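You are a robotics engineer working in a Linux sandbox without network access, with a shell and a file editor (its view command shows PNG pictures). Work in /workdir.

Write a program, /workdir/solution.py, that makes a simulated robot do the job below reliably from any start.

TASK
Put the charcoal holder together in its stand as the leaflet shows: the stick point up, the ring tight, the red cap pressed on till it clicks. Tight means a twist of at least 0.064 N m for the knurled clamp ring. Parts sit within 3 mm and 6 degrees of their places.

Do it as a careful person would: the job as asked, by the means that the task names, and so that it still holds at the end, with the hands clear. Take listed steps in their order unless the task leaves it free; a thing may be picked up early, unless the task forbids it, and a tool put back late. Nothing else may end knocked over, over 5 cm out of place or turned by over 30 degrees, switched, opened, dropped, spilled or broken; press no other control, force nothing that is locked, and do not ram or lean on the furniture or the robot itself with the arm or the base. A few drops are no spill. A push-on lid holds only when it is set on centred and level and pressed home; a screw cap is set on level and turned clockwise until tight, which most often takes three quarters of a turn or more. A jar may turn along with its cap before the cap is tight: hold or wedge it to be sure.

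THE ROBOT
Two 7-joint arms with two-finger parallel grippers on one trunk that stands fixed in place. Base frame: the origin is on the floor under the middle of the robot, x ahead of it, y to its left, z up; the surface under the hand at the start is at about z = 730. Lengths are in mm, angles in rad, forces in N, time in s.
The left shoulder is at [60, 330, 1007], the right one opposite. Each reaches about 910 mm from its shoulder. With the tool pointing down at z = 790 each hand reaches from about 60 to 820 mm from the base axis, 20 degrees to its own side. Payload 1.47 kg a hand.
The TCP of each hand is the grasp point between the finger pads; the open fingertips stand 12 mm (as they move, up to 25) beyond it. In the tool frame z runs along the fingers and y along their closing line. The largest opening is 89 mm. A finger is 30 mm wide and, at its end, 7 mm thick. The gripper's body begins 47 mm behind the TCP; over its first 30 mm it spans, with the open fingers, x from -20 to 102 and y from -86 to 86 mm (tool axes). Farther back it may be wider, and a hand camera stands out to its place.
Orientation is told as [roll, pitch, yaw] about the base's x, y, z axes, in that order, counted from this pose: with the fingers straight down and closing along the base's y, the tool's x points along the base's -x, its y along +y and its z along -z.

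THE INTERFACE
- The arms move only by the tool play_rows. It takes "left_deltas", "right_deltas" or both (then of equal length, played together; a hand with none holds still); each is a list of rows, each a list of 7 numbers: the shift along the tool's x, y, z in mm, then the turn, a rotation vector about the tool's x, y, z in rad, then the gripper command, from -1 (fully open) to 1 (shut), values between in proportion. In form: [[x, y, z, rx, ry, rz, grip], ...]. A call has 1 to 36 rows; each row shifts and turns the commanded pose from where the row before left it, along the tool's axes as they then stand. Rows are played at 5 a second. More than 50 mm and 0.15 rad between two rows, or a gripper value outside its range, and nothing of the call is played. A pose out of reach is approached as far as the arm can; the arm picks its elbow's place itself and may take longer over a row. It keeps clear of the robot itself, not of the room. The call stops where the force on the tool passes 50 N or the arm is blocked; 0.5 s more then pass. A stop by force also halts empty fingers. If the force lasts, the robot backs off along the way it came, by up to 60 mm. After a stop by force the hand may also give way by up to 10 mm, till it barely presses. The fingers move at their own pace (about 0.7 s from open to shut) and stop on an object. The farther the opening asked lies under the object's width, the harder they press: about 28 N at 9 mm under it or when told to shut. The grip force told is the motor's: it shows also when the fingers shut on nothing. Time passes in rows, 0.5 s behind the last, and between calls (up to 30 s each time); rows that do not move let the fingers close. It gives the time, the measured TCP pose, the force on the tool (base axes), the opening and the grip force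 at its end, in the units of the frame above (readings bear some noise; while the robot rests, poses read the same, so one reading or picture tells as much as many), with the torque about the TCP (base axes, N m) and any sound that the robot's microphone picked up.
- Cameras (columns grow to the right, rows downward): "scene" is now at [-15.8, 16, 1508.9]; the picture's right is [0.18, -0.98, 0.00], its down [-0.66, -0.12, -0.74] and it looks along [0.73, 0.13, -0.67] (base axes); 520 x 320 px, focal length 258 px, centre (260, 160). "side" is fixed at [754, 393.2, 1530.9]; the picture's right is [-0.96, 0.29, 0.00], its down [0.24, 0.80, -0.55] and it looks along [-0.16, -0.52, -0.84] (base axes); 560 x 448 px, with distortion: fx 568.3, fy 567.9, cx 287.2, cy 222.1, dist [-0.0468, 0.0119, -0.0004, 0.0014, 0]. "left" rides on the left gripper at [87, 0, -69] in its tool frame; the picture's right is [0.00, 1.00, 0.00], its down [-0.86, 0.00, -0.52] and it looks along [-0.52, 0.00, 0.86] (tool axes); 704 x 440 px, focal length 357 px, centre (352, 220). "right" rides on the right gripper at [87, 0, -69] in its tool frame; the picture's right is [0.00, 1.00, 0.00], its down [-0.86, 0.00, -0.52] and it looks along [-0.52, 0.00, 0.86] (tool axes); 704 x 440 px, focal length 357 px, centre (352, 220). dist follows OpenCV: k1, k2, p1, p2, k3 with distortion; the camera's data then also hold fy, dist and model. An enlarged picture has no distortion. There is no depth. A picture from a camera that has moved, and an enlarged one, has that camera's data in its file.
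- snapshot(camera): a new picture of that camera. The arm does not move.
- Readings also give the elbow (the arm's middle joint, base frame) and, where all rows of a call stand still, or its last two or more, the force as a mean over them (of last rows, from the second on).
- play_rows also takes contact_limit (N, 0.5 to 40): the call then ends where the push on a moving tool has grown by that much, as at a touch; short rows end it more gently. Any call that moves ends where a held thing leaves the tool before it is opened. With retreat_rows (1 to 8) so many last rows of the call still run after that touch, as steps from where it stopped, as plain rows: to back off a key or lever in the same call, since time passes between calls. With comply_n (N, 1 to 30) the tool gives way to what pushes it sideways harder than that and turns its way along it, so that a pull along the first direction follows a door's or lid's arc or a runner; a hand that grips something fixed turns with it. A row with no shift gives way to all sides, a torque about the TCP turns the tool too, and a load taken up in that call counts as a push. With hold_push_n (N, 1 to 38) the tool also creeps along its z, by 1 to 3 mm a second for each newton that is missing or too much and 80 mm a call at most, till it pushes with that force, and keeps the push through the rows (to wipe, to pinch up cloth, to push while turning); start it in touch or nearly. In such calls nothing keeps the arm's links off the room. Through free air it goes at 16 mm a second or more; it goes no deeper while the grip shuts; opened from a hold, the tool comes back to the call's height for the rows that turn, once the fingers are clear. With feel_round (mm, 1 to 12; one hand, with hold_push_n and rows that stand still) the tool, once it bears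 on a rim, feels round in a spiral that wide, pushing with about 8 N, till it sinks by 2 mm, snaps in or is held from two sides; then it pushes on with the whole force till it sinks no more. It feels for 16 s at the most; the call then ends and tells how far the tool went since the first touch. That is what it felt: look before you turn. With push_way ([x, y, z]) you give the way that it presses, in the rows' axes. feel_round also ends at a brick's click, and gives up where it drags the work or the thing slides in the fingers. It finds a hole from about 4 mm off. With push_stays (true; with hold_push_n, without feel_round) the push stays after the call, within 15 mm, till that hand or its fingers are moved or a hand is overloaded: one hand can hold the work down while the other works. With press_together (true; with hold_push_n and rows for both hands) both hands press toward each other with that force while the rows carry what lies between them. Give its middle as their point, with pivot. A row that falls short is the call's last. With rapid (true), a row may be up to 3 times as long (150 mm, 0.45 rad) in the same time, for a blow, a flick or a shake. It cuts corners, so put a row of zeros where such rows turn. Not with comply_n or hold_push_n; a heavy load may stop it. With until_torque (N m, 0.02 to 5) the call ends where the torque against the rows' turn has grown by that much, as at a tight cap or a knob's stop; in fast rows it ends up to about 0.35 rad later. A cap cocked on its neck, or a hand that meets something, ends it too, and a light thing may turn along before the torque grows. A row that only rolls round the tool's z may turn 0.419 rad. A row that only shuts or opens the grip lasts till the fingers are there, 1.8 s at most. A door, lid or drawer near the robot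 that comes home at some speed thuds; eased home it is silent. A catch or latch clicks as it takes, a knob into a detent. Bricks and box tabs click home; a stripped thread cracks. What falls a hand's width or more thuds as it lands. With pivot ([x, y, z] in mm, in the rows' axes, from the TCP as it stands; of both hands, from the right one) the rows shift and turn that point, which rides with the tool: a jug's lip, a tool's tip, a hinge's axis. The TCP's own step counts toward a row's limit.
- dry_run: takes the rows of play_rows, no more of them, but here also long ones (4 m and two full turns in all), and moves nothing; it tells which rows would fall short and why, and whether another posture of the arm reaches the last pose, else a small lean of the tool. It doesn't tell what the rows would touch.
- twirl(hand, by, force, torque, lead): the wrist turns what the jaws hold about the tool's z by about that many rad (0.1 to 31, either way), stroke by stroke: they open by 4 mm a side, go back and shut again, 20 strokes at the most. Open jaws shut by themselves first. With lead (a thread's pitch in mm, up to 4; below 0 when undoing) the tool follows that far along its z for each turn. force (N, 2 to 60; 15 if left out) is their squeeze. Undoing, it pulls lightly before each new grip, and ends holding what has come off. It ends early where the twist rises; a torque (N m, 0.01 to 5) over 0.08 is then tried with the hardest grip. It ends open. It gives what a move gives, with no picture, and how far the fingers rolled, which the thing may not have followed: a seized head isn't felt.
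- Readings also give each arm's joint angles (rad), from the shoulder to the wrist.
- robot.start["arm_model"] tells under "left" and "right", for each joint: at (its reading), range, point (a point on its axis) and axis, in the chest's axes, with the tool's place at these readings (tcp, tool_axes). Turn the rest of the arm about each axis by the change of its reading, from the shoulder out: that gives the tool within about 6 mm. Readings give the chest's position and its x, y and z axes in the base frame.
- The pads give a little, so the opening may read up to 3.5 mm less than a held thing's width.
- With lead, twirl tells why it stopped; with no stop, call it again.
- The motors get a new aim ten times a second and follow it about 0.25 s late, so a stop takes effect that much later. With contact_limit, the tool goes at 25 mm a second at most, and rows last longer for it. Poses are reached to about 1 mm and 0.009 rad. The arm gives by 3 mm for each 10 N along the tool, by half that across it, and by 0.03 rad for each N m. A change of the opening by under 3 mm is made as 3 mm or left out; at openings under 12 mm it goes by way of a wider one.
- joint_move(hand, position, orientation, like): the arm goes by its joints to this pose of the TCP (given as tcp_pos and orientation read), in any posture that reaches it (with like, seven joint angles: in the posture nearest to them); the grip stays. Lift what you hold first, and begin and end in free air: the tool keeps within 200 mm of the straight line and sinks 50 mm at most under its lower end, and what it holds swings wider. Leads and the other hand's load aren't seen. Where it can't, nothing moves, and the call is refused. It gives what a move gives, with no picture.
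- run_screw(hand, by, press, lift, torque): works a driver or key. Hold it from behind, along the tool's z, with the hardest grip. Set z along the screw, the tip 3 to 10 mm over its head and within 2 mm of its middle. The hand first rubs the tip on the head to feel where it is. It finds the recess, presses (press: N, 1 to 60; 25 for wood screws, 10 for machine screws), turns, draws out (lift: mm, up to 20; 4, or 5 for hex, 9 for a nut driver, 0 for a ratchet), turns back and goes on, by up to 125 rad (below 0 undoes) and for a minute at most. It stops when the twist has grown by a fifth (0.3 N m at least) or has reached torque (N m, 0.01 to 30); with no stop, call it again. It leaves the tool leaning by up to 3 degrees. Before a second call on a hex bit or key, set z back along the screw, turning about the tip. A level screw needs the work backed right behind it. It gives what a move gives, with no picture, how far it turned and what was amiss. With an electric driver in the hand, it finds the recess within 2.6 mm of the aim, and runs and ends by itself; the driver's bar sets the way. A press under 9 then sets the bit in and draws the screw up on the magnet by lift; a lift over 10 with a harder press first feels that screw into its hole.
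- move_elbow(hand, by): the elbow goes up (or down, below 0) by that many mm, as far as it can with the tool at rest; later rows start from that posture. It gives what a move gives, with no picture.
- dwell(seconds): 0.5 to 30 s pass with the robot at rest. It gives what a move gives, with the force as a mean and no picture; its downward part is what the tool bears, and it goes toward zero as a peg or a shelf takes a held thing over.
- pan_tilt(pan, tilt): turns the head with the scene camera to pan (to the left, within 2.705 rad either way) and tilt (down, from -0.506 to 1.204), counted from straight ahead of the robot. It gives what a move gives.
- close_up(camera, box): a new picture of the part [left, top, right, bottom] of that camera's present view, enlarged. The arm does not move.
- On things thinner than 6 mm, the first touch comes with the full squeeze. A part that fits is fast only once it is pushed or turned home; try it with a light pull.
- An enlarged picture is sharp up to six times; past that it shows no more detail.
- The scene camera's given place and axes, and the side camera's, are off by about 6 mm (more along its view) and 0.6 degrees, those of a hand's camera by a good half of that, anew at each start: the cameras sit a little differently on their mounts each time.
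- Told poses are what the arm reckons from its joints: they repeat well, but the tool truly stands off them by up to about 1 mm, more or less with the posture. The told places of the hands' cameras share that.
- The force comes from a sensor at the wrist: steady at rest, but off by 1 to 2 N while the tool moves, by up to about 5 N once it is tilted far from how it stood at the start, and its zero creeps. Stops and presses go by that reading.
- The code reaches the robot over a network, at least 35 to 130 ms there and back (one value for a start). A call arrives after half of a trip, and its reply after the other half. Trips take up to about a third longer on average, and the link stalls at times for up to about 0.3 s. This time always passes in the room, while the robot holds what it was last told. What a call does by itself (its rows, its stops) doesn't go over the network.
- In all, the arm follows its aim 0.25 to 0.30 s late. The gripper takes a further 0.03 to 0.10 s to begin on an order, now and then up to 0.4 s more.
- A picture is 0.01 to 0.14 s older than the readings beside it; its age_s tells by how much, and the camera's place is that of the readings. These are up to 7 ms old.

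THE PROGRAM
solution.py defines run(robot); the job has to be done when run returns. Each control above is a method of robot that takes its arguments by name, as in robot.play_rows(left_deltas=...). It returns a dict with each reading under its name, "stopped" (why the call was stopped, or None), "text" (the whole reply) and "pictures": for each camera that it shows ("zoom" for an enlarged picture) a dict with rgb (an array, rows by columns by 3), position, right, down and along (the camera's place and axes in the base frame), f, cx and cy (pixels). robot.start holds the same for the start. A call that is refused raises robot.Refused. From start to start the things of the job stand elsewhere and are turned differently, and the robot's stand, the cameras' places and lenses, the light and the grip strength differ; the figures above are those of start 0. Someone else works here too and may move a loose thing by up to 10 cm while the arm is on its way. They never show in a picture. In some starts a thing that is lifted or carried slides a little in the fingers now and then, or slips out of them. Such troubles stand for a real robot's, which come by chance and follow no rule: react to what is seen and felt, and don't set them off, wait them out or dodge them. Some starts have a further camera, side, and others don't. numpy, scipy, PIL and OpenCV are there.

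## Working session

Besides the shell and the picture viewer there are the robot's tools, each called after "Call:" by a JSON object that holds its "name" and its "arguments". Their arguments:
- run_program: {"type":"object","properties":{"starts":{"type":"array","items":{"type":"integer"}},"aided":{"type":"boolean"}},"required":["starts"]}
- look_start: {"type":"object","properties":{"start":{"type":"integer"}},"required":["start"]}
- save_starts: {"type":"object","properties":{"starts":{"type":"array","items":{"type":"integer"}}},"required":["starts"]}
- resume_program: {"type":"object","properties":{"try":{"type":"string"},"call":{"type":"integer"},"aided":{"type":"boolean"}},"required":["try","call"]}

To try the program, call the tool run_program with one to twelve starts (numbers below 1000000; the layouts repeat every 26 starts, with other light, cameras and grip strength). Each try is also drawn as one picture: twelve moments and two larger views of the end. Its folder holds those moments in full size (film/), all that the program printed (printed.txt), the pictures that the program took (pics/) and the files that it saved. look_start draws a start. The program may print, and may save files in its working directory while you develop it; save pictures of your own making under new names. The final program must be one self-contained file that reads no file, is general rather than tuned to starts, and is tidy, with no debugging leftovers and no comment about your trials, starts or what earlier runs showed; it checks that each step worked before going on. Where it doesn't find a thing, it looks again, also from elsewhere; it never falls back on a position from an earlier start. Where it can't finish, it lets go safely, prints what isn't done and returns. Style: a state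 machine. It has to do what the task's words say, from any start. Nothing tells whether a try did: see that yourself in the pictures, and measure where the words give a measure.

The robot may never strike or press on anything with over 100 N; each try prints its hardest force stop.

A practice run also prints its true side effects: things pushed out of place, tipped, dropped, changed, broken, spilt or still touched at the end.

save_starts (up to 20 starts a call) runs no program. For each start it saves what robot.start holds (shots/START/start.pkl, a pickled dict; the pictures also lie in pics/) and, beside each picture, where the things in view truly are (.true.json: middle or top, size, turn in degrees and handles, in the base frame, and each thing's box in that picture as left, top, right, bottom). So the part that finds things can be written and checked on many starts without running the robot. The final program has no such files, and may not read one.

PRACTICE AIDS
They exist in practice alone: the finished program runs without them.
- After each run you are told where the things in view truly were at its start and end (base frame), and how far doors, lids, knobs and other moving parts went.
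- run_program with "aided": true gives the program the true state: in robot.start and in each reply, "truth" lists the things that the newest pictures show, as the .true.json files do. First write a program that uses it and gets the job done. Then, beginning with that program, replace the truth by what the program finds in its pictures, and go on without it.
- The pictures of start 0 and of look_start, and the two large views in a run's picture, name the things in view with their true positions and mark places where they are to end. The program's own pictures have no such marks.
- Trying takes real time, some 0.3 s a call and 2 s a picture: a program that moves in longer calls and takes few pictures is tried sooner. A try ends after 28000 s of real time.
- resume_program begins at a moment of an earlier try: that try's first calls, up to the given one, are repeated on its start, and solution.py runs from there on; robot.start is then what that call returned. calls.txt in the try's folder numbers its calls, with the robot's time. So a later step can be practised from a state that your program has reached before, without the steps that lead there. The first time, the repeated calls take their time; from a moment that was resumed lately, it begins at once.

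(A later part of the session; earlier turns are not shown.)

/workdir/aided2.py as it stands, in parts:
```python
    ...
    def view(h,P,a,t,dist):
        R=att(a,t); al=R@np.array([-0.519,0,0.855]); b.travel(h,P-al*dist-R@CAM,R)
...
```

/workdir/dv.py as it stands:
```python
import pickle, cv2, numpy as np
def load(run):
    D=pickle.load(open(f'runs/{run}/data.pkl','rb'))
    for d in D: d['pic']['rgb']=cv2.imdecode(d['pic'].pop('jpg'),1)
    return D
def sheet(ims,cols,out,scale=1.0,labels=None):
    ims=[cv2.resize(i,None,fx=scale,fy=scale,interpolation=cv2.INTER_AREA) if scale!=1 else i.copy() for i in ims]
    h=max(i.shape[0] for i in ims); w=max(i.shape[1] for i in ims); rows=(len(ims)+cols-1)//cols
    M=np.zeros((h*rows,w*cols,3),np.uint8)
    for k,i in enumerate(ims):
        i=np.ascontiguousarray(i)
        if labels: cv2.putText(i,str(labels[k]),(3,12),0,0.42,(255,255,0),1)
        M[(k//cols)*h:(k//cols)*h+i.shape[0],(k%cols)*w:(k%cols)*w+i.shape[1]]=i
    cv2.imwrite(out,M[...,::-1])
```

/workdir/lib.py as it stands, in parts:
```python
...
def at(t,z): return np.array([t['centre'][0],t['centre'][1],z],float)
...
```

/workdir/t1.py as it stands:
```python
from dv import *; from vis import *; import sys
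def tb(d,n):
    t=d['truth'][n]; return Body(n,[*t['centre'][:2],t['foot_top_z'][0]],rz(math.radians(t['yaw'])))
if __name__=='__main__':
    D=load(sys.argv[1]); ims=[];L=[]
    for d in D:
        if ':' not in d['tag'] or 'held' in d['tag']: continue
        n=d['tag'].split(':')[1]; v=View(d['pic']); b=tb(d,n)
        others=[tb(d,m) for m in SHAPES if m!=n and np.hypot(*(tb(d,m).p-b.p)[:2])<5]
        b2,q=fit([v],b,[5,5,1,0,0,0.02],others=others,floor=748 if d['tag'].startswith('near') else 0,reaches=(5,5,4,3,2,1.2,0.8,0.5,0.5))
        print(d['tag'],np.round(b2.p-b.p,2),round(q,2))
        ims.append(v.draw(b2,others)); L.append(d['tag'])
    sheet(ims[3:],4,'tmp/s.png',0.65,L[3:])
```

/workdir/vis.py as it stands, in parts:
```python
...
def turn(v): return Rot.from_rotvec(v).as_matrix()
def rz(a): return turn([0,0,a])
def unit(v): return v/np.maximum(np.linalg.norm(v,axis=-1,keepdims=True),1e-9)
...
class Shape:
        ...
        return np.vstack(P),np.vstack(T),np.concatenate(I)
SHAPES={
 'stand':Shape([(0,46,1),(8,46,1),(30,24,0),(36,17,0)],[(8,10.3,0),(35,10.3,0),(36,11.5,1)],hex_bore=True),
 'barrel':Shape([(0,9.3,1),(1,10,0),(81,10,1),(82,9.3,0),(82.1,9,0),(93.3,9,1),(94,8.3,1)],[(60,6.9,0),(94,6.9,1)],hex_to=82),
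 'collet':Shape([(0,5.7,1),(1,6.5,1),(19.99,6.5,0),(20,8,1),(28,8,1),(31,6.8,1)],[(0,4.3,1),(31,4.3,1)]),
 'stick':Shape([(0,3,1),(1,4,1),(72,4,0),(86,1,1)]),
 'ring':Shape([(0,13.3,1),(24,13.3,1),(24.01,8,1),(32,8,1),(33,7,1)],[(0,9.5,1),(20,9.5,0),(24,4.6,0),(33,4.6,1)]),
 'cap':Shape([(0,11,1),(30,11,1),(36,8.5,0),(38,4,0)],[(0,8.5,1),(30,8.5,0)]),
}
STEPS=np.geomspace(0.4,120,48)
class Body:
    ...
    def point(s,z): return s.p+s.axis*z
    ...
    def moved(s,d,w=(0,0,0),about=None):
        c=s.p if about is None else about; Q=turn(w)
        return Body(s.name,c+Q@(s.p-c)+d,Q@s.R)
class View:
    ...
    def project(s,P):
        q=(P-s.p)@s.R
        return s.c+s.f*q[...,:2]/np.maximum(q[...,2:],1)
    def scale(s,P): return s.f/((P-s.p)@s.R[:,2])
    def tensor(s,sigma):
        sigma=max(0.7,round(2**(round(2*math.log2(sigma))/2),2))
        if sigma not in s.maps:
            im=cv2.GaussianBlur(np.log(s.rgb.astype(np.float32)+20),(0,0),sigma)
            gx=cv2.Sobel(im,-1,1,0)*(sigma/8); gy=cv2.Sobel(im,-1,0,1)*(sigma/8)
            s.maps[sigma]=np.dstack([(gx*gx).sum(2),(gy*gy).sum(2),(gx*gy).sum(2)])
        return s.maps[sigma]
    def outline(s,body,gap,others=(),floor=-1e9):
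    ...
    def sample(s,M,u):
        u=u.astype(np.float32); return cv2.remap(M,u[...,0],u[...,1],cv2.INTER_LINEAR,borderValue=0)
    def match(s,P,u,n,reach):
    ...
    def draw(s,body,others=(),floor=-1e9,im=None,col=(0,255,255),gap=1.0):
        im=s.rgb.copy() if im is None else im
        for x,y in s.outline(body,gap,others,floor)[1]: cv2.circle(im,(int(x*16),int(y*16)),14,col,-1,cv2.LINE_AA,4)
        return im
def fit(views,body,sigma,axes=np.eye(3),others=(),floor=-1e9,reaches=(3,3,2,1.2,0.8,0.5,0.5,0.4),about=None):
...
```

View /workdir/tmp/s.png

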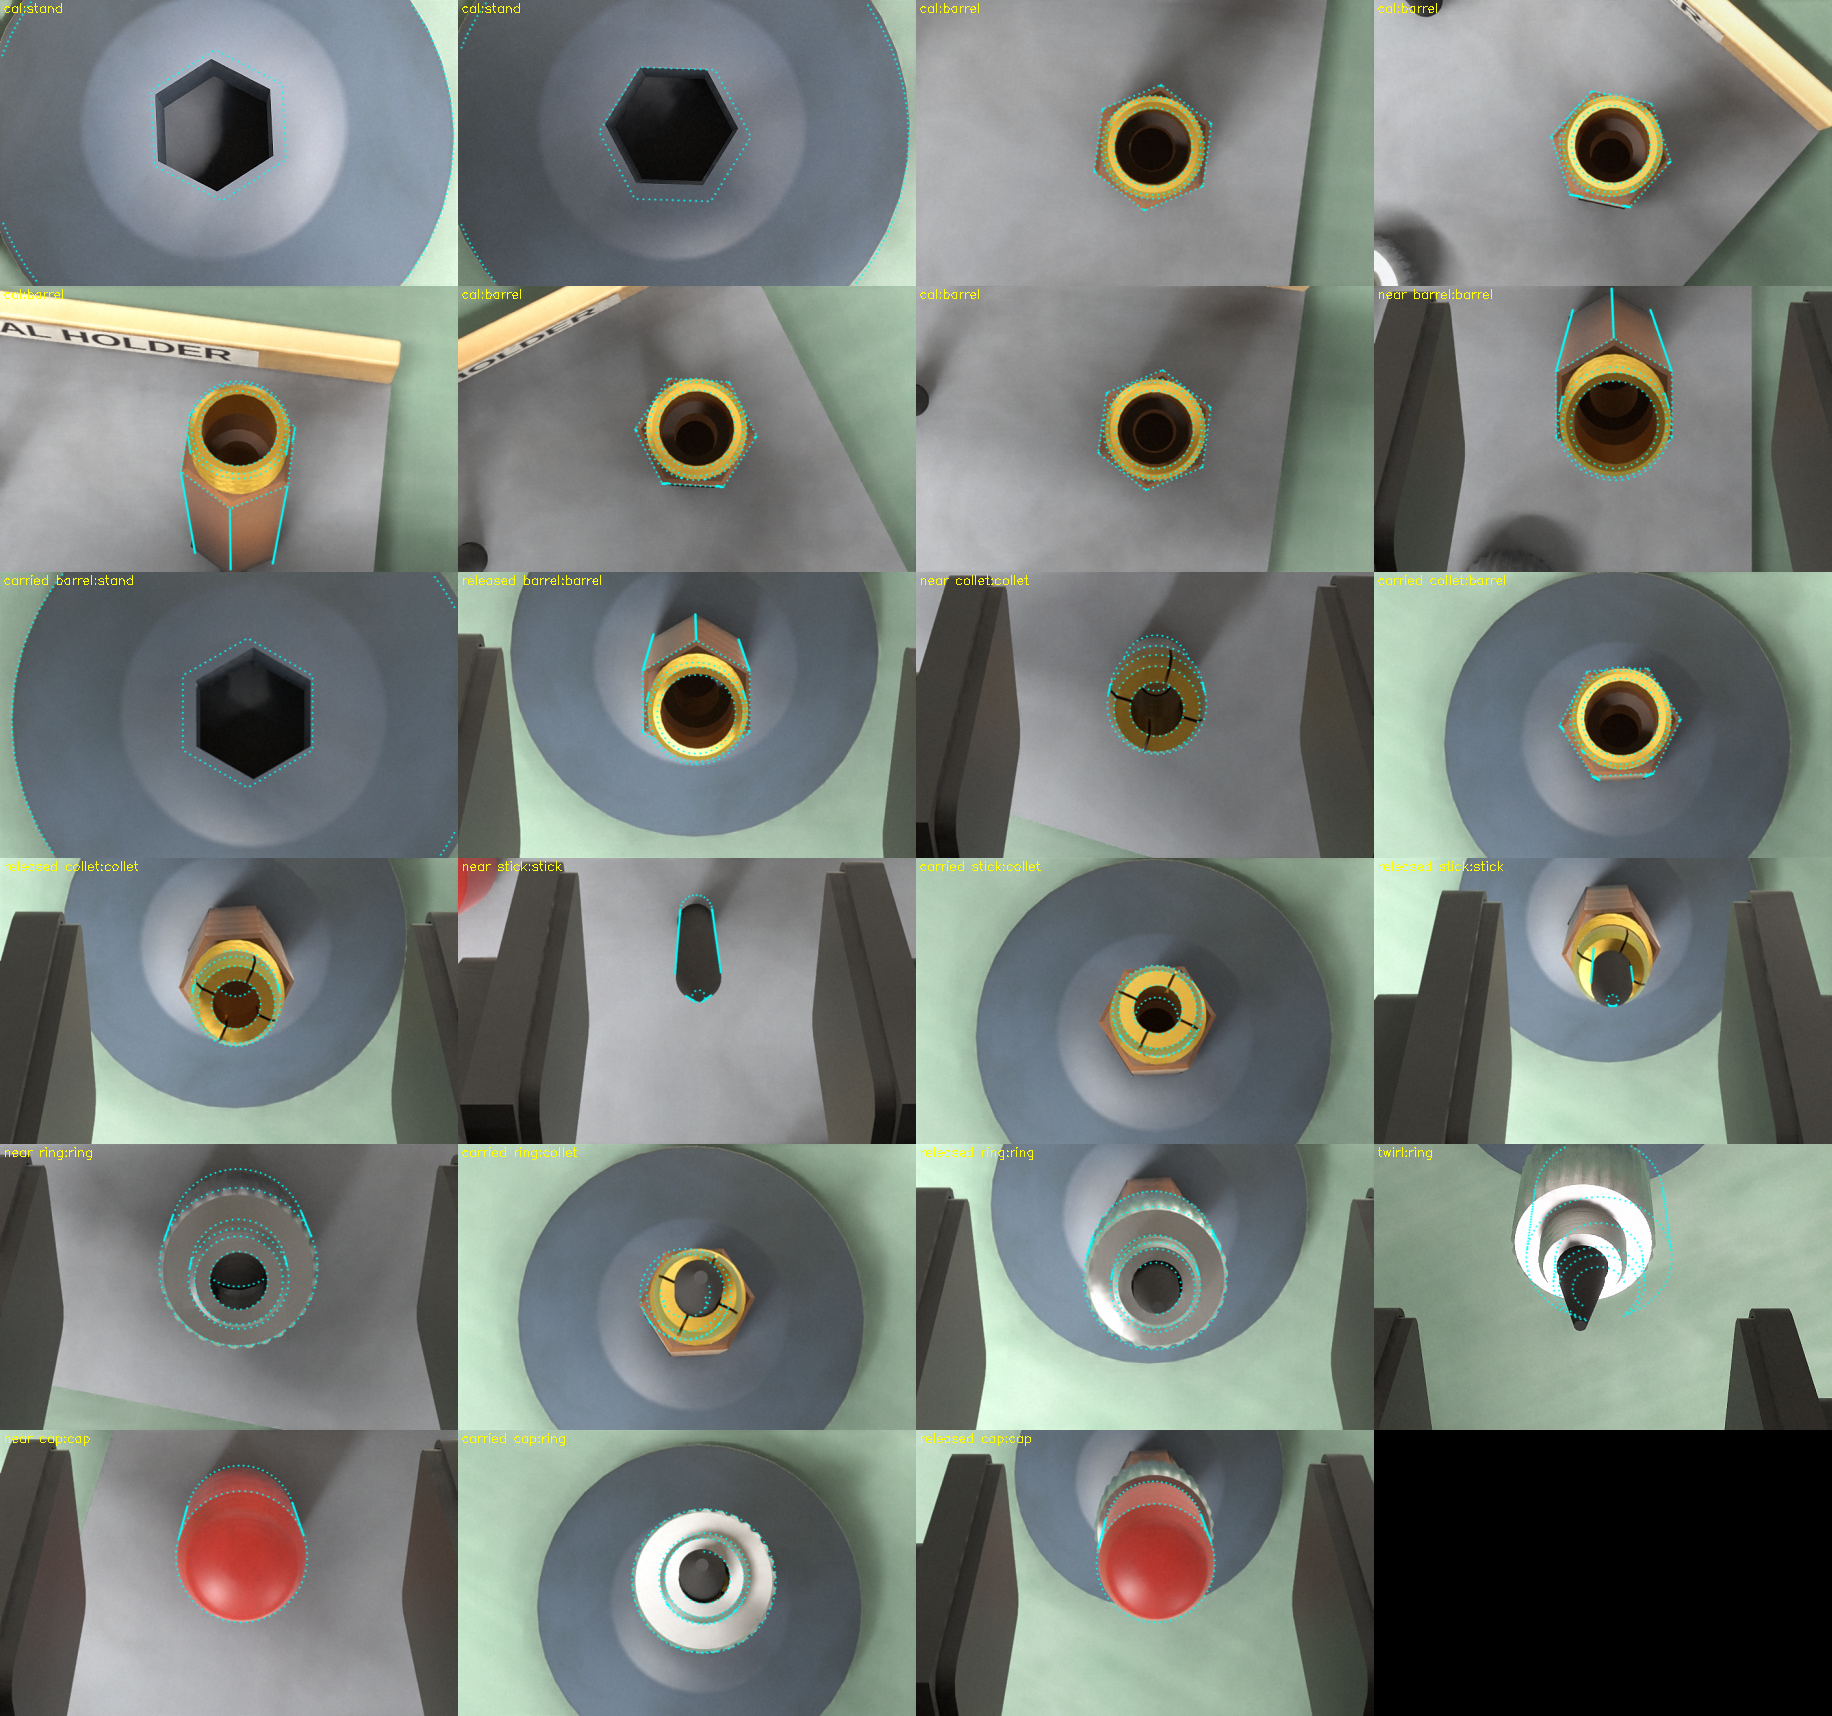

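```bash
cd /workdir && cat >> vis.py <<'EOF'
def seek(view,body,shifts,blur,others=(),floor=-1e9,gap=1.0):
    P,u,n,w,_=view.outline(body,gap,others,floor)
    if len(P)<5: return np.zeros(len(shifts))
    S=view.sample(view.tensor(blur*view.scale(P).mean()),view.project(P+shifts[:,None]))
    nx,ny=n.T
    e=((S[...,0]-S[...,1])*(nx*nx-ny*ny)+4*S[...,2]*nx*ny)/(S[...,0]+S[...,1]+0.03**2)
    return e@w/w.sum()
def grid(reach,step,axes=np.eye(3)):
    g=np.meshgrid(*[np.arange(-(r//step),r//step+1)*step for r in reach])
    return np.stack([a.ravel() for a in g],1)@axes.T
EOF
cat > t2.py <<'EOF'
from dv import *; from vis import *; import sys, json
def pic(f):
    j=json.load(open(f+'.json')); j=j.get('camera',j); j['rgb']=cv2.imread(f+'.png')[...,::-1].copy(); return j
T=json.load(open('shots/0/pics/000_scene.true.json')); T=T['things'] if isinstance(T,dict) else T
T={t['name'].split()[-1]:t for t in T}
def tb(n):
    t=T[n]; return Body(n,[*t['centre'][:2],t['foot_top_z'][0]],rz(math.radians(t['yaw'])))
ims=[]
for f,n in (('009','collet'),('010','ring'),('011','cap'),('012','barrel'),('012','stick')):
    v=View(pic(f'runs/006_start0/pics/{f}_zoom')); b=tb(n); others=[tb(m) for m in SHAPES if m!=n]
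    G=grid((6,6,0),0.3,v.R); sc=seek(v,b,G,0.25,others,748); b1=b.moved(G[sc.argmax()])
    b2,q=fit([v],b1,[2,2,2,0.01,0.01,0.01],others=others,floor=744,reaches=(1.2,0.8,0.5,0.5))
    print(n,np.round(b2.p-b.p,2),sc.max(),q,v.scale(b.p))
    ims.append(cv2.resize(v.draw(b2,others),None,fx=1.3,fy=1.3))
sheet(ims,2,'tmp/s.png')
EOF
cat runs/006_start0/pics/009_zoom.json; python t2.py
```

```text
{"position": [499.4, -129.3, 837.5], "right": [-0.0003, 1.0, -0.0015], "down": [0.3208, 0.0016, 0.9471], "along": [0.9471, -0.0001, -0.3208], "f": 1586.9, "cx": 54.2, "cy": 373.3, "age_s": 0.036}collet [ 0.03  5.41 -2.42] 0.7593708633359569 0.7212508579179334 8.552203834840766
ring [ 0.    5.76 -2.26] 0.5140746847230411 0.5608035068866766 8.551427671556132
cap [ 0.8   5.4  -2.87] 0.7744548182527882 0.6709688669513241 7.143469582770321
barrel [ 1.57  5.39 -2.42] 0.7359950439777366 0.6299183872584495 3.7601524715148535
stick [ 0.61  5.5  -3.1 ] 0.917758106071647 0.7044331577631904 3.755689135919159
```

View /workdir/tmp/s.png

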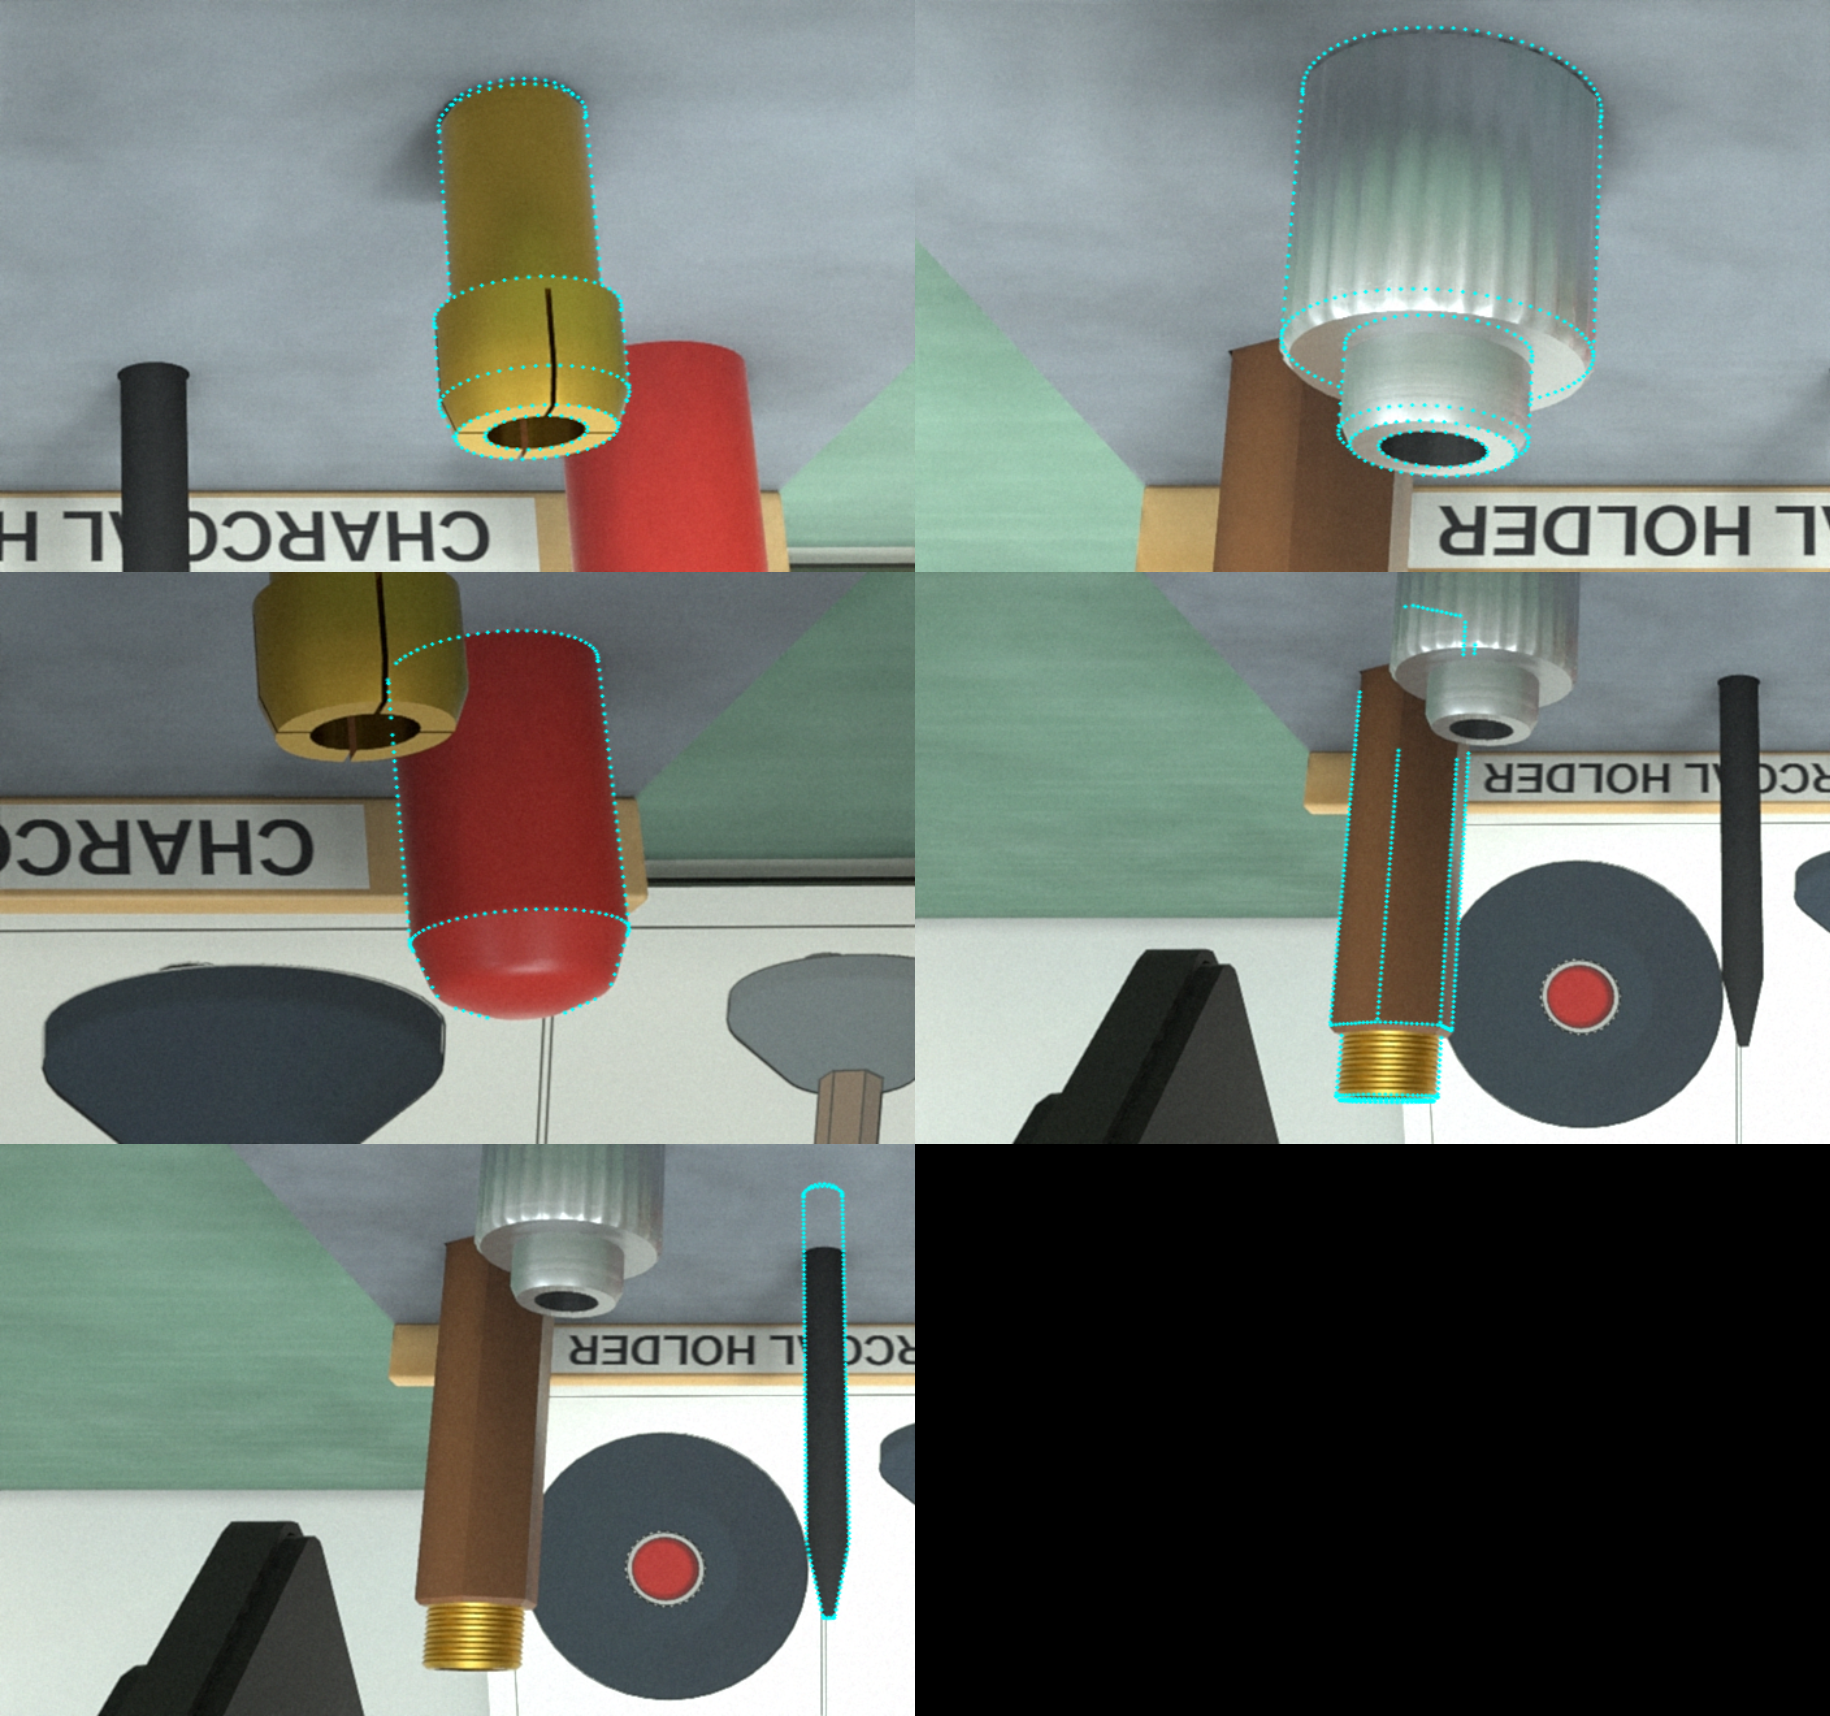

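```bash
cd /workdir && python - <<'EOF'
import re
s=open('vis.py').read()
a=s.index("SHAPES={"); b=s.index("STEPS=")
s=s[:a]+'''SHAPES={
 'stand':Shape([(0,46,1),(8,46,1),(36,24,1)],[(8,10.3,0),(36,10.3,1)],hex_bore=True),
 'barrel':Shape([(0,9.3,1),(1,10,0),(81,10,1),(82,9.3,0),(82.1,9,0),(93.3,9,1),(94,8.3,1)],[(60,6.9,0),(94,6.9,1)],hex_to=82),
 'collet':Shape([(0,5.7,1),(1,6.5,1),(19.99,6.5,0),(20,8,1),(28,8,1),(31,6.8,1)],[(0,4.3,1),(31,4.3,1)]),
 'stick':Shape([(0,3,1),(1,4,1),(72,4,1),(86,1,1)]),
 'ring':Shape([(0,13.3,1),(25.7,13.3,1),(25.71,8,1),(31.5,8,1),(33,7,1)],[(0,9.5,1),(20,9.5,0),(24,4.6,0),(33,4.6,1)]),
 'cap':Shape([(0,11,1),(30,11,1),(36,8.5,0),(38,4,0)],[(0,8.5,1),(30,8.5,0)]),
}
'''+s[b:]
open('vis.py','w').write(s)
EOF
cat > t3.py <<'EOF'
from dv import *; from vis import *; import sys, json
np.set_printoptions(precision=2,suppress=True,linewidth=150)
from t1 import tb
def pic(f):
    j=json.load(open(f+'.json')); j['rgb']=cv2.imread(f+'.png')[...,::-1].copy(); return j
T0=json.load(open('shots/0/pics/000_scene.true.json')); T0=T0['things'] if isinstance(T0,dict) else T0
d0={'truth':{t['name'].split()[-1]:t for t in T0}}
obs=[]
def add(v,b,others,floor,wt,tag,reach=7):
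    G=grid((reach,reach,0),0.35,v.R); sc=seek(v,b,G,0.25,others,floor,1.5); d=G[sc.argmax()]
    others=[o.moved(d) for o in others]
    b2,q=fit([v],b.moved(d),[2,2,2,0.01,0.01,0.01],others=others,floor=floor,reaches=(1.2,0.8,0.5,0.5))
    obs.append([v,b2,others,floor,wt,tag,q])
for f,n in (('009','collet'),('010','ring'),('011','cap'),('012','barrel'),('012','stick'),('013','ring'),('013','cap'),('013','barrel'),('013','stick')):
    add(View(pic(f'runs/006_start0/pics/{f}_zoom')),tb(d0,n),[tb(d0,m) for m in SHAPES if m!=n],744,3,'side')
for run in ('017_start8','017_start9','017_start10','017_start11'):
    for d in load(run):
        if ':' in d['tag'] and 'held' not in d['tag']: n=d['tag'].split(':')[1]
        elif d['tag'] in('overview','cal','over barrel','over collet'): n='stand'
        else: continue
        b=tb(d,n); v=View(d['pic'])
        if len(v.outline(b,1)[0])<50: continue
        others=[tb(d,m) for m in SHAPES if m!=n and np.hypot(*(tb(d,m).p-b.p)[:2])<5]
        add(v,b,others,747 if d['tag'].startswith('near') else 0,1,run+' '+d['tag'])
FIX={'stand':[(0,0),(0,1),(2,0),(4,0)],'barrel':[(0,0),(2,1),(6,0),(8,0)],'collet':[(0,0),(3,1),(5,0),(7,0)],'stick':[(0,0),(1,1),(3,0)],'ring':[(0,0),(4,0),(8,0),(3,1)],'cap':[(0,0),(0,1)]}
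for name,S in SHAPES.items():
    O=[o for o in obs if o[1].name==name]; nv=len(S.outer)+len(S.bore)
    for it in range(6):
        N=2*nv+6*len(O); H=np.zeros((N,N)); g0=np.zeros(N); sup=np.zeros(nv+1); cnt=np.zeros(nv+1)
        for k,(v,b,others,floor,wt,tag,q) in enumerate(O):
            P,u,n,w,I=v.outline(b,0.7,others,floor); reach=max(0.8 if it<3 else 0.5,2/v.scale(b.p)); g,r,st=v.match(P,u,n,reach)
            L=(P-b.p)@b.R; rad=unit(L*[1,1,0])@b.R.T; J=np.zeros((len(P),N)); gz=g@b.axis; gr=(g*rad).sum(1)
            for i in range(len(P)):
                if I[i]<100: J[i,2*I[i]]=gz[i]; J[i,2*I[i]+1]=gr[i]
                else:
                    j=I[i]-100; f=(L[i,2]-S.outer[j,0])/(S.outer[j+1,0]-S.outer[j,0]); sl=(S.outer[j+1,1]-S.outer[j,1])/(S.outer[j+1,0]-S.outer[j,0])
                    J[i,2*j+1]=gr[i]*(1-f); J[i,2*j+3]=gr[i]*f; J[i,2*j]=-sl*gr[i]*(1-f); J[i,2*j+2]=-sl*gr[i]*f
            J[:,2*nv+6*k:2*nv+6*k+6]=np.c_[g,np.cross(P-b.p,g)]; W=wt*w*st/(1+(r/(0.4*reach))**2)*(0.5/reach)**2
            H+=J.T@(J*W[:,None]); g0+=J.T@(W*r)
            np.add.at(sup,np.minimum(I,nv),w*st*np.exp(-(r/0.25)**2)); np.add.at(cnt,np.minimum(I,nv),w)
        pr=np.r_[np.full(2*nv,3.),np.tile([.01,.01,.1,1e4,1e4,1e3],len(O))]
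        for a,c in FIX[name]: pr[2*a+c]=1e7
        x=np.linalg.solve(H+np.diag(pr),g0)
        d=x[:2*nv].reshape(-1,2); S.outer[:,:2]+=d[:len(S.outer)]; S.bore[:,:2]+=d[len(S.outer):]
        for k,o in enumerate(O): y=x[2*nv+6*k:2*nv+6*k+6]; o[1]=o[1].moved(y[:3],y[3:])
    print(name,len(O)); print(np.c_[np.vstack([S.outer,S.bore,[0,0,0]]),sup/np.maximum(cnt,1),cnt])
    print('low',[(o[5],round(o[6],2)) for o in O if o[6]<0.35])
EOF
time python t3.py
```

```text
stand 79
[[    0.      46.       1.       0.43  6394.72]
 [   10.92    46.28     1.       0.5  20657.7 ]
 [   36.      23.53     1.       0.29 13056.71]
 [    8.      10.3      0.       0.       0.  ]
 [   36.      10.13     1.       0.64  6276.31]
 [    0.       0.       0.       0.26   648.56]]
low [('017_start8 cal:stand', np.float64(0.33)), ('017_start8 cal', np.float64(0.34)), ('017_start8 cal', np.float64(0.34)), ('017_start8 cal', np.float64(0.34)), ('017_start8 over barrel', np.float64(0.33)), ('017_start9 cal', np.float64(0.33)), ('017_start9 cal:stand', np.float64(0.34)), ('017_start9 cal:stand', np.float64(0.3)), ('017_start9 cal', np.float64(0.28)), ('017_start9 cal:stand', np.float64(0.31)), ('017_start9 cal', np.float64(0.33)), ('017_start9 cal', np.float64(0.29)), ('017_start9 over barrel', np.float64(0.3)), ('017_start10 cal', np.float64(0.34)), ('017_start10 cal', np.float64(0.31)), ('017_start10 cal:stand', np.float64(0.32)), ('017_start10 carried barrel:stand', np.float64(0.33)), ('017_start10 over collet', np.float64(0.34)), ('017_start11 cal:stand', np.float64(0.32)), ('017_start11 cal', np.float64(0.33)), ('017_start11 cal', np.float64(0.34)), ('017_start11 over barrel', np.float64(0.35))]
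barrel 34
[[   0.      9.3     1.      0.      0.  ]
 [   1.      9.97    0.      0.      0.  ]
 [  81.4    10.      1.      0.9  2731.26]
 [  82.      9.3     0.      0.      0.  ]
 [  82.11    8.5     0.      0.      0.  ]
 [  93.42    8.97    1.      0.83 2636.44]
 [  94.      7.97    1.      0.87 2390.65]
 [  60.      6.9     0.      0.      0.  ]
 [  94.      6.66    1.      0.97 1992.2 ]
 [   0.      0.      0.      0.77 1672.71]]
low []
collet 17
[[  -0.      5.76    1.      0.91   15.1 ]
 [   0.42    6.45    1.      0.73   73.67]
 [  19.99    6.48    0.      0.      0.  ]
 [  19.89    8.      1.      0.89  397.41]
 [  27.42    8.09    1.      0.78 1197.  ]
 [  31.      6.8     1.      0.87 1019.92]
 [   0.08    4.3     1.      0.76  174.97]
 [  31.      4.2     1.      0.95  568.37]
 [   0.      0.      0.      0.89  116.03]]
low []
stick 10
[[  0.     3.     1.     0.     0.  ]
 [  1.     4.     1.     0.     0.  ]
 [ 72.18   4.03   1.     0.61 300.65]
 [ 86.     1.     1.     0.8   83.6 ]
 [  0.     0.     0.     0.92 605.49]]
low []
ring 18
[[   0.     13.55    1.      0.58  708.13]
 [  25.64   13.12    1.      0.54 1936.8 ]
 [  25.45    8.06    1.      0.73  624.86]
 [  31.22    8.      1.      0.68 1135.  ]
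 [  33.      7.05    1.      0.82 1038.19]
 [  -0.01    9.35    1.      0.83   43.  ]
 [  20.      9.5     0.      0.      0.  ]
 [  24.      4.6     0.      0.      0.  ]
 [  33.      4.63    1.      0.9   592.35]
 [   0.      0.      0.      0.53  517.48]]
low []
cap 10
[[ -0.    11.     1.     0.93 252.87]
 [ 30.28  10.96   1.     0.86 854.76]
 [ 36.18   8.97   0.     0.     0.  ]
 [ 38.18   4.07   0.     0.     0.  ]
 [  0.     8.5    1.     0.     0.  ]
 [ 30.     8.5    0.     0.     0.  ]
 [  0.     0.     0.     0.9  342.18]]
low []
real	0m36.126s
user	0m47.089s
sys	0m2.551s
```

```bash
cd /workdir && python - <<'EOF'
s=open('vis.py').read()
a=s.index("SHAPES={"); b=s.index("STEPS=")
s=s[:a]+'''SHAPES={
 'stand':Shape([(0,46,1),(11,46.1,1),(36,23.5,1)],[(8,10.2,0),(36,10.2,1)],hex_bore=True),
 'barrel':Shape([(0,9.3,1),(1,10,0),(81.3,10,1),(82,9.3,0),(82.1,8.7,0),(93.4,9,1),(94,8,1)],[(60,6.7,0),(94,6.7,1)],hex_to=82),
 'collet':Shape([(0,5.7,1),(0.7,6.5,1),(19.99,6.5,0),(20,8,1),(27.5,8,1),(31,6.8,1)],[(0,4.25,1),(31,4.25,1)]),
 'stick':Shape([(0,3,1),(1,4,1),(72,4,1),(86,1,1)]),
 'ring':Shape([(0,13.3,1),(25.6,13.2,1),(25.61,8,1),(31.3,8,1),(33,7,1)],[(0,9.4,1),(20,9.4,0),(24,4.6,0),(33,4.6,1)]),
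 'cap':Shape([(0,11,1),(30.2,11,1),(36.2,9,0),(38,4,0)],[(0,8.5,1),(30,8.5,0)]),
}
'''+s[b:]
open('vis.py','w').write(s)
EOF
cat > t4.py <<'EOF'
from dv import *; from vis import *; import sys
from scipy.optimize import least_squares
np.set_printoptions(precision=2,suppress=True,linewidth=150)
from t1 import tb
class Fingers:
    def __init__(s,p,R,w): s.p=p; s.R=R; s.w=w
    def solid(s,P):
        q=(P-s.p)@s.R; y=np.abs(q[...,1])-s.w/2
        return (y>-1)&(y<14+np.maximum(0,-q[...,2])*0.7)&(np.abs(q[...,0])<19)&(q[...,2]<29-s.w**2/700)
def sight(v,b,others,floor,reach=7):
    G=grid((reach,reach,0),0.4); sc=seek(v,b,G,0.3,others,floor,1.5); d=G[sc.argmax()]
    return fit([v],b.moved(d),[3,3,1,0,0,0.02],others=others,floor=floor,reaches=(1.2,0.8,0.5,0.5))
def calib(rays,zs):
    names=sorted({r[1] for r in rays}); P0=np.array([np.mean([r[2] for r in rays if r[1]==n],0) for n in names])
    def res(x):
        P=P0+x[6:].reshape(-1,3); out=[x[:3]/3,x[3:6]/0.005,(P[:,2]-[zs[n] for n in names])/1.0]
        for v,n,X in rays:
            q=(X-v.p)@v.R; t=(P[names.index(n)]-v.p-v.R@x[:3])@v.R@turn(x[3:6])
            out.append((t[:2]-q[:2]*t[2]/q[2])/0.5)
        return np.concatenate(out)
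    s=least_squares(res,np.zeros(6+3*len(names)),loss='soft_l1',x_scale=np.r_[1,1,1,.003,.003,.003,np.ones(3*len(names))])
    return s.x[:6],dict(zip(names,P0+s.x[6:].reshape(-1,3))),np.sqrt(np.mean(s.fun[6+len(names):]**2))*0.5
def calrun(D,h,verbose=True):
    rays=[];zs={}
    for d in D:
        if d['hand']!=h or d['tag'] not in ('overview','cal'): continue
        v=View(d['pic']); F=Fingers(*d['pose'],d['width'])
        for n in SHAPES:
            b=tb(d,n); fl=0 if n=='stand' else 747
            if len(v.outline(b,1,[F],fl)[0])<0.9*len(v.outline(b,1,[],fl)[0]) or not ((v.project(b.point(b.shape.height))>25).all() and (v.project(b.point(b.shape.height))<v.size-25).all()): continue
            b2,q=sight(v,b,[F],fl); m=b.shape.height*0.8
            if q>0.3: rays.append((v,n,b2.point(m))); zs[n]=b.point(m)[2]
    fix,P,rms=calib(rays,zs)
    if verbose: print(h,len(rays),'fix',fix[:3],fix[3:]*1000,'rms',round(rms,2),{n:tuple(np.round(P[n]-tb(D[1],n).point(0.8*SHAPES[n].height),1).tolist()) for n in ('stand','collet')if n in P})
    return fix
if __name__=='__main__':
  FX={}
  for run in ('017_start8','017_start9','017_start10','017_start11','017_start12','016_start5'):
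    D=load(run); print(run)
    FX[run]={h:calrun(D,h) for h in ('left','right')}
  pickle.dump(FX,open('tmp/fx.pkl','wb'))
EOF
time python t4.py
```

```text
017_start8
left 21 fix [ 3.41  3.3  -2.78] [-0.11 -0.7  -3.08] rms 0.2 {'stand': (-0.4, -0.3, -0.2), 'collet': (-0.5, 0.3, -0.1)}
right 29 fix [-1.84  0.98 -4.05] [ 3.28  5.8  -1.74] rms 0.17 {'stand': (-0.8, -0.6, 0.1), 'collet': (-0.6, -0.8, 0.1)}
017_start9
left 21 fix [-2.5   2.39  0.95] [-3.83 -1.11  0.47] rms 0.09 {'stand': (-0.1, -0.5, -0.3), 'collet': (-0.5, -0.4, 0.1)}
right 31 fix [-0.9  -0.28 -1.87] [ 2.12  7.73 -4.77] rms 0.14 {'stand': (-0.0, -1.9, 0.2), 'collet': (-0.1, -1.4, 0.2)}
017_start10
left 23 fix [ 1.3   0.31 -0.18] [-4.16 -2.54 -2.79] rms 0.25 {'stand': (-0.6, -1.1, -0.3), 'collet': (-0.2, -0.8, 0.3)}
right 31 fix [-1.65  0.9  -4.7 ] [-1.41 -3.88 -0.55] rms 0.31 {'stand': (-0.3, -1.0, -0.3), 'collet': (0.2, -1.2, -0.3)}
017_start11
left 22 fix [ 2.64  1.46 -7.36] [  2.75 -13.74  16.12] rms 0.55 {'stand': (-1.3, 2.5, -0.1), 'collet': (-2.3, 2.2, -0.2)}
right 29 fix [-0.21 -0.41  1.33] [-6.71  0.53 -7.23] rms 0.12 {'stand': (-0.0, 0.8, -0.1), 'collet': (0.2, 0.9, 0.1)}
017_start12
left 24 fix [ 2.09  0.67 -6.39] [-0.06 -1.26 -6.51] rms 0.18 {'stand': (2.3, -0.1, 0.0), 'collet': (2.1, -0.5, 0.1)}
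right 28 fix [ 0.53 -1.72 -2.97] [-12.55  -3.39  -0.78] rms 0.47 {'stand': (-1.3, 4.6, -0.2), 'collet': (-1.9, 3.0, 0.0)}
016_start5
left 22 fix [-1.98 -0.68  1.93] [ 0.56 -0.88  8.17] rms 0.39 {'stand': (1.1, -1.0, -0.2), 'collet': (-0.3, -2.1, 0.4)}
right 30 fix [-4.54  0.71 -5.69] [ 0.79  0.63 -8.33] rms 0.29 {'stand': (-1.4, -1.0, 0.0), 'collet': (-0.3, -1.2, 0.4)}
real	0m21.326s
user	0m21.867s
sys	0m0.644s
```

```bash
cd /workdir && cat > t5.py <<'EOF'
from t4 import *
FX=pickle.load(open('tmp/fx.pkl','rb'))
for run,h in (('017_start11','left'),('017_start12','right')):
    D=load(run); fix=FX[run][h]
    for d in D:
        if d['hand']!=h or d['tag'] not in ('overview','cal'): continue
        v=View(d['pic'],fix); F=Fingers(*d['pose'],d['width']); o=[]
        for n in SHAPES:
            b=tb(d,n); fl=0 if n=='stand' else 747
            if len(v.outline(b,1,[F],fl)[0])<10: continue
            b2,q=sight(v,b,[F],fl); o.append(f'{n[:3]} {(b2.p-b.p)[:2].round(1)} {q:.2f}')
        p,R=d['pose']; print(d['tag'],d['pic']['age_s'],R.T@(d['pic']['position']-p),' | '.join(o))
EOF
python t5.py; grep -n "^jm" runs/017_start11/log.txt | head -12 | cut -c1-260
```

```text
overview 0.121 [ 86.69   0.2  -69.28] sta [-2.6  2.2] 0.61 | bar [-2.1  0.9] 0.58 | col [-2.3  2.4] 0.47 | sti [-2.4  2.3] 0.73 | rin [-2.7  2.4] 0.53 | cap [-1.7  2.1] 0.60
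cal 0.099 [ 86.77   0.19 -69.38] sta [-1.4  2.3] 0.72 | bar [-2.7 -0.3] 0.59 | col [-2.6  1.9] 0.54 | sti [-2.7  1.7] 0.66 | rin [-3.2  1.5] 0.52 | cap [-1.8  1.7] 0.57
cal 0.127 [ 86.58   0.05 -69.37] sta [-1.6  2.2] 0.50 | col [-2.   1.8] 0.57 | sti [-0.8 -2.9] 0.79 | rin [-2.4  2.4] 0.63 | cap [-1.5  1.9] 0.61
cal 0.122 [ 86.45   0.2  -69.19] sta [-2.1  4.3] 0.53 | bar [-0.2  1.3] 0.61 | col [-1.2  4.1] 0.45 | sti [-1.5  4.3] 0.68 | rin [-1.5  5.9] 0.38 | cap [-0.9  4.1] 0.54
cal 0.113 [ 86.76   0.06 -69.36] sta [-1.1  2.3] 0.61 | col [-2.6 -0.3] 0.58 | cap [-1.   0.2] 0.71
cal 0.102 [ 86.44  -0.18 -69.23] sta [-1.5  2.9] 0.63 | bar [7.1 6.9] 0.44 | col [-2.7  2.1] 0.60 | sti [-1.9 -0.4] 0.71 | rin [-0.9  2.3] 0.44 | cap [-1.7  2.3] 0.61
overview 0.111 [ 86.16  -0.11 -69.96] sta [-2.6  2.7] 0.46 | bar [-0.5  1.9] 0.32 | col [-2.1  2.8] 0.36 | sti [-2.   2.3] 0.68 | rin [1.4 2.1] 0.34 | cap [-1.6  2.7] 0.62
cal 0.113 [ 85.49  -0.49 -69.78] sta [-1.5  2.6] 0.43 | bar [-0.7  1.9] 0.45 | col [-1.5  3.1] 0.45 | sti [-1.1  2.1] 0.51 | rin [-2.2  2.8] 0.25 | cap [-1.1  3.2] 0.60
cal 0.1 [ 86.45  -0.45 -69.49] sta [-2.   2.9] 0.55 | bar [-0.7  2. ] 0.54 | col [-2.1  3.2] 0.50 | sti [-0.9  2.5] 0.57 | rin [-1.6  2. ] 0.40 | cap [-1.   3.2] 0.59
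cal 0.107 [ 85.97   0.65 -69.7 ] sta [-1.4  3. ] 0.45 | bar [-0.2  1.3] 0.34 | col [-0.1  2. ] 0.19 | sti [-1.3  1.7] 0.60 | rin [-1.9  1.4] 0.48 | cap [-1.2  2.9] 0.57
cal 0.121 [ 86.19  -0.35 -69.68] sta [-0.7  4.6] 0.42 | bar [-0.5  2. ] 0.49 | col [-1.9  3.4] 0.46 | sti [-0.9  2.3] 0.59 | rin [-1.2  2.2] 0.47 | cap [-1.2  3.7] 0.41
cal 0.118 [ 85.74  -0.24 -69.36] sta [-1.4  3.3] 0.52 | bar [-0.8  1.5] 0.48 | col [-2.4  2.7] 0.56 | sti [-1.3  1.7] 0.54 | rin [-1.6  1.7] 0.41 | cap [-1.4  2.8] 0.56
2:jm left at [ 599.7  440.2 1000. ] err [-0.3  0.2  0. ] rot [1. 2. 5.] F [0.2, 0.0, -0.4] T [0.02, -0.01, 0.01] w 88.8 0.0 q [ 0.03 -0.04 -0.23  2.15 -0.02  0.57  0.02] 3.9 
4:jm right at [ 600.6 -440.3 1000.2] err [ 0.6 -0.3  0.2] rot [-1.  3.  3.] F [0.1, 0.1, 0.1] T [-0.01, 0.02, -0.01] w 88.8 0.0 q [-0.13 -0.03 -0.07  2.15 -0.    0.58 -0.  ] 7.4 
6:jm left at [ 569.9   62.5 1000.2] err [-0.1  0.9  0.2] rot [-2.  2.  1.] F [0.4, 0.0, -0.2] T [0.01, 0.01, 0.0] w 88.8 0.1 q [ 0.39  0.05  0.16  2.07 -0.51  0.61  0.91] 10.2 
8:jm left at [657.7  91.4 991.6] err [-0.54 -0.25 -0.16] rot [ 3. -1.  5.] F [0.1, 0.6, 0.0] T [-0.06, -0.02, -0.04] w 88.8 0.0 q [ 0.37  0.23  0.01  1.9  -0.02  0.46  0.02] 13.0 
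10:jm left at [650.7  66.6 879.8] err [-0.57 -0.58  0.16] rot [ 0. -2.  1.] F [0.3, 0.4, -0.5] T [-0.02, -0.02, -0.02] w 88.8 0.1 q [ 0.92  0.5  -0.48  1.89 -0.47  0.39  1.16] 15.5 
12:jm left at [622.5 105.2 883.7] err [-0.47 -0.5  -0.41] rot [-0.  2.  1.] F [-0.2, 0.3, -0.4] T [-0.03, -0.1, -0.03] w 88.8 0.0 q [ 0.38  0.35  0.01  2.33  0.01 -0.39 -0.01] 18.0 
14:jm left at [670.  114.3 879.7] err [-0.    0.1   0.06] rot [ 0. -4. -1.] F [0.4, 0.1, -0.6] T [-0.03, -0.01, -0.04] w 88.8 0.1 q [-0.18  0.5   0.51  1.89  0.45  0.38 -1.14] 20.4 
16:jm left at [658.8  90.9 872. ] err [ 0.06 -0.55  0.26] rot [-2.  1.  2.] F [0.2, 0.6, -0.1] T [-0.06, 0.0, -0.04] w 88.8 0.1 q [ 0.38  0.43  0.    2.   -0.    0.16  0.  ] 22.8 
18:jm left at [ 599.6  441.1 1000.3] err [-0.4  1.1  0.3] rot [-1. -2. -5.] F [0.1, 0.2, -0.2] T [0.0, -0.03, 0.0] w 88.8 0.0 q [-0.11 -0.04 -0.09  2.15  0.    0.57 -0.01] 24.5 
20:jm right at [ 570.  -152.7  999.6] err [ 0.  -0.7 -0.4] rot [-0.  0.  0.] F [0.1, -0.2, 0.4] T [0.02, 0.04, 0.0] w 88.8 0.0 q [ 0.3  -0.09  0.07  2.24 -0.39  0.5   0.68] 26.9 
22:jm right at [ 691.5 -199.9 1004.9] err [ 0.01 -1.85  0.15] rot [-0.  2. -1.] F [0.5, -0.2, 0.2] T [0.01, 0.08, 0.0] w 88.8 0.0 q [ 0.17  0.23  0.03  1.87 -0.01  0.5   0.01] 28.6 
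24:jm right at [ 700.4 -220.5  892.8] err [-0.45 -0.13  0.09] rot [ 1. -1.  2.] F [0.3, 0.0, 0.4] T [-0.02, 0.07, 0.01] w 88.8 0.2 q [-0.29  0.47  0.44  1.87  0.5   0.43 -1.16] 31.8 
```

```bash
cd /workdir && python -c "
from dv import *
D=load('017_start8')
a=D[1]['pic']['rgb'][250:440,0:704]
g=lambda a:(255*(a/255.)**0.55).astype('uint8')
ims=[cv2.resize(g(a),None,fx=2.4,fy=2.4,interpolation=cv2.INTER_CUBIC)]
for t in ('near stick:stick','carried stick:held'):
    ims.append(cv2.resize(g([d for d in D if d['tag']==t][0]['pic']['rgb']),None,fx=1.2,fy=1.2))
M=np.vstack([ims[0][:,:1690],np.hstack(ims[1:])[:,:1690]])
cv2.imwrite('tmp/s.png',M[...,::-1])
"
```

```text
(no output)
```

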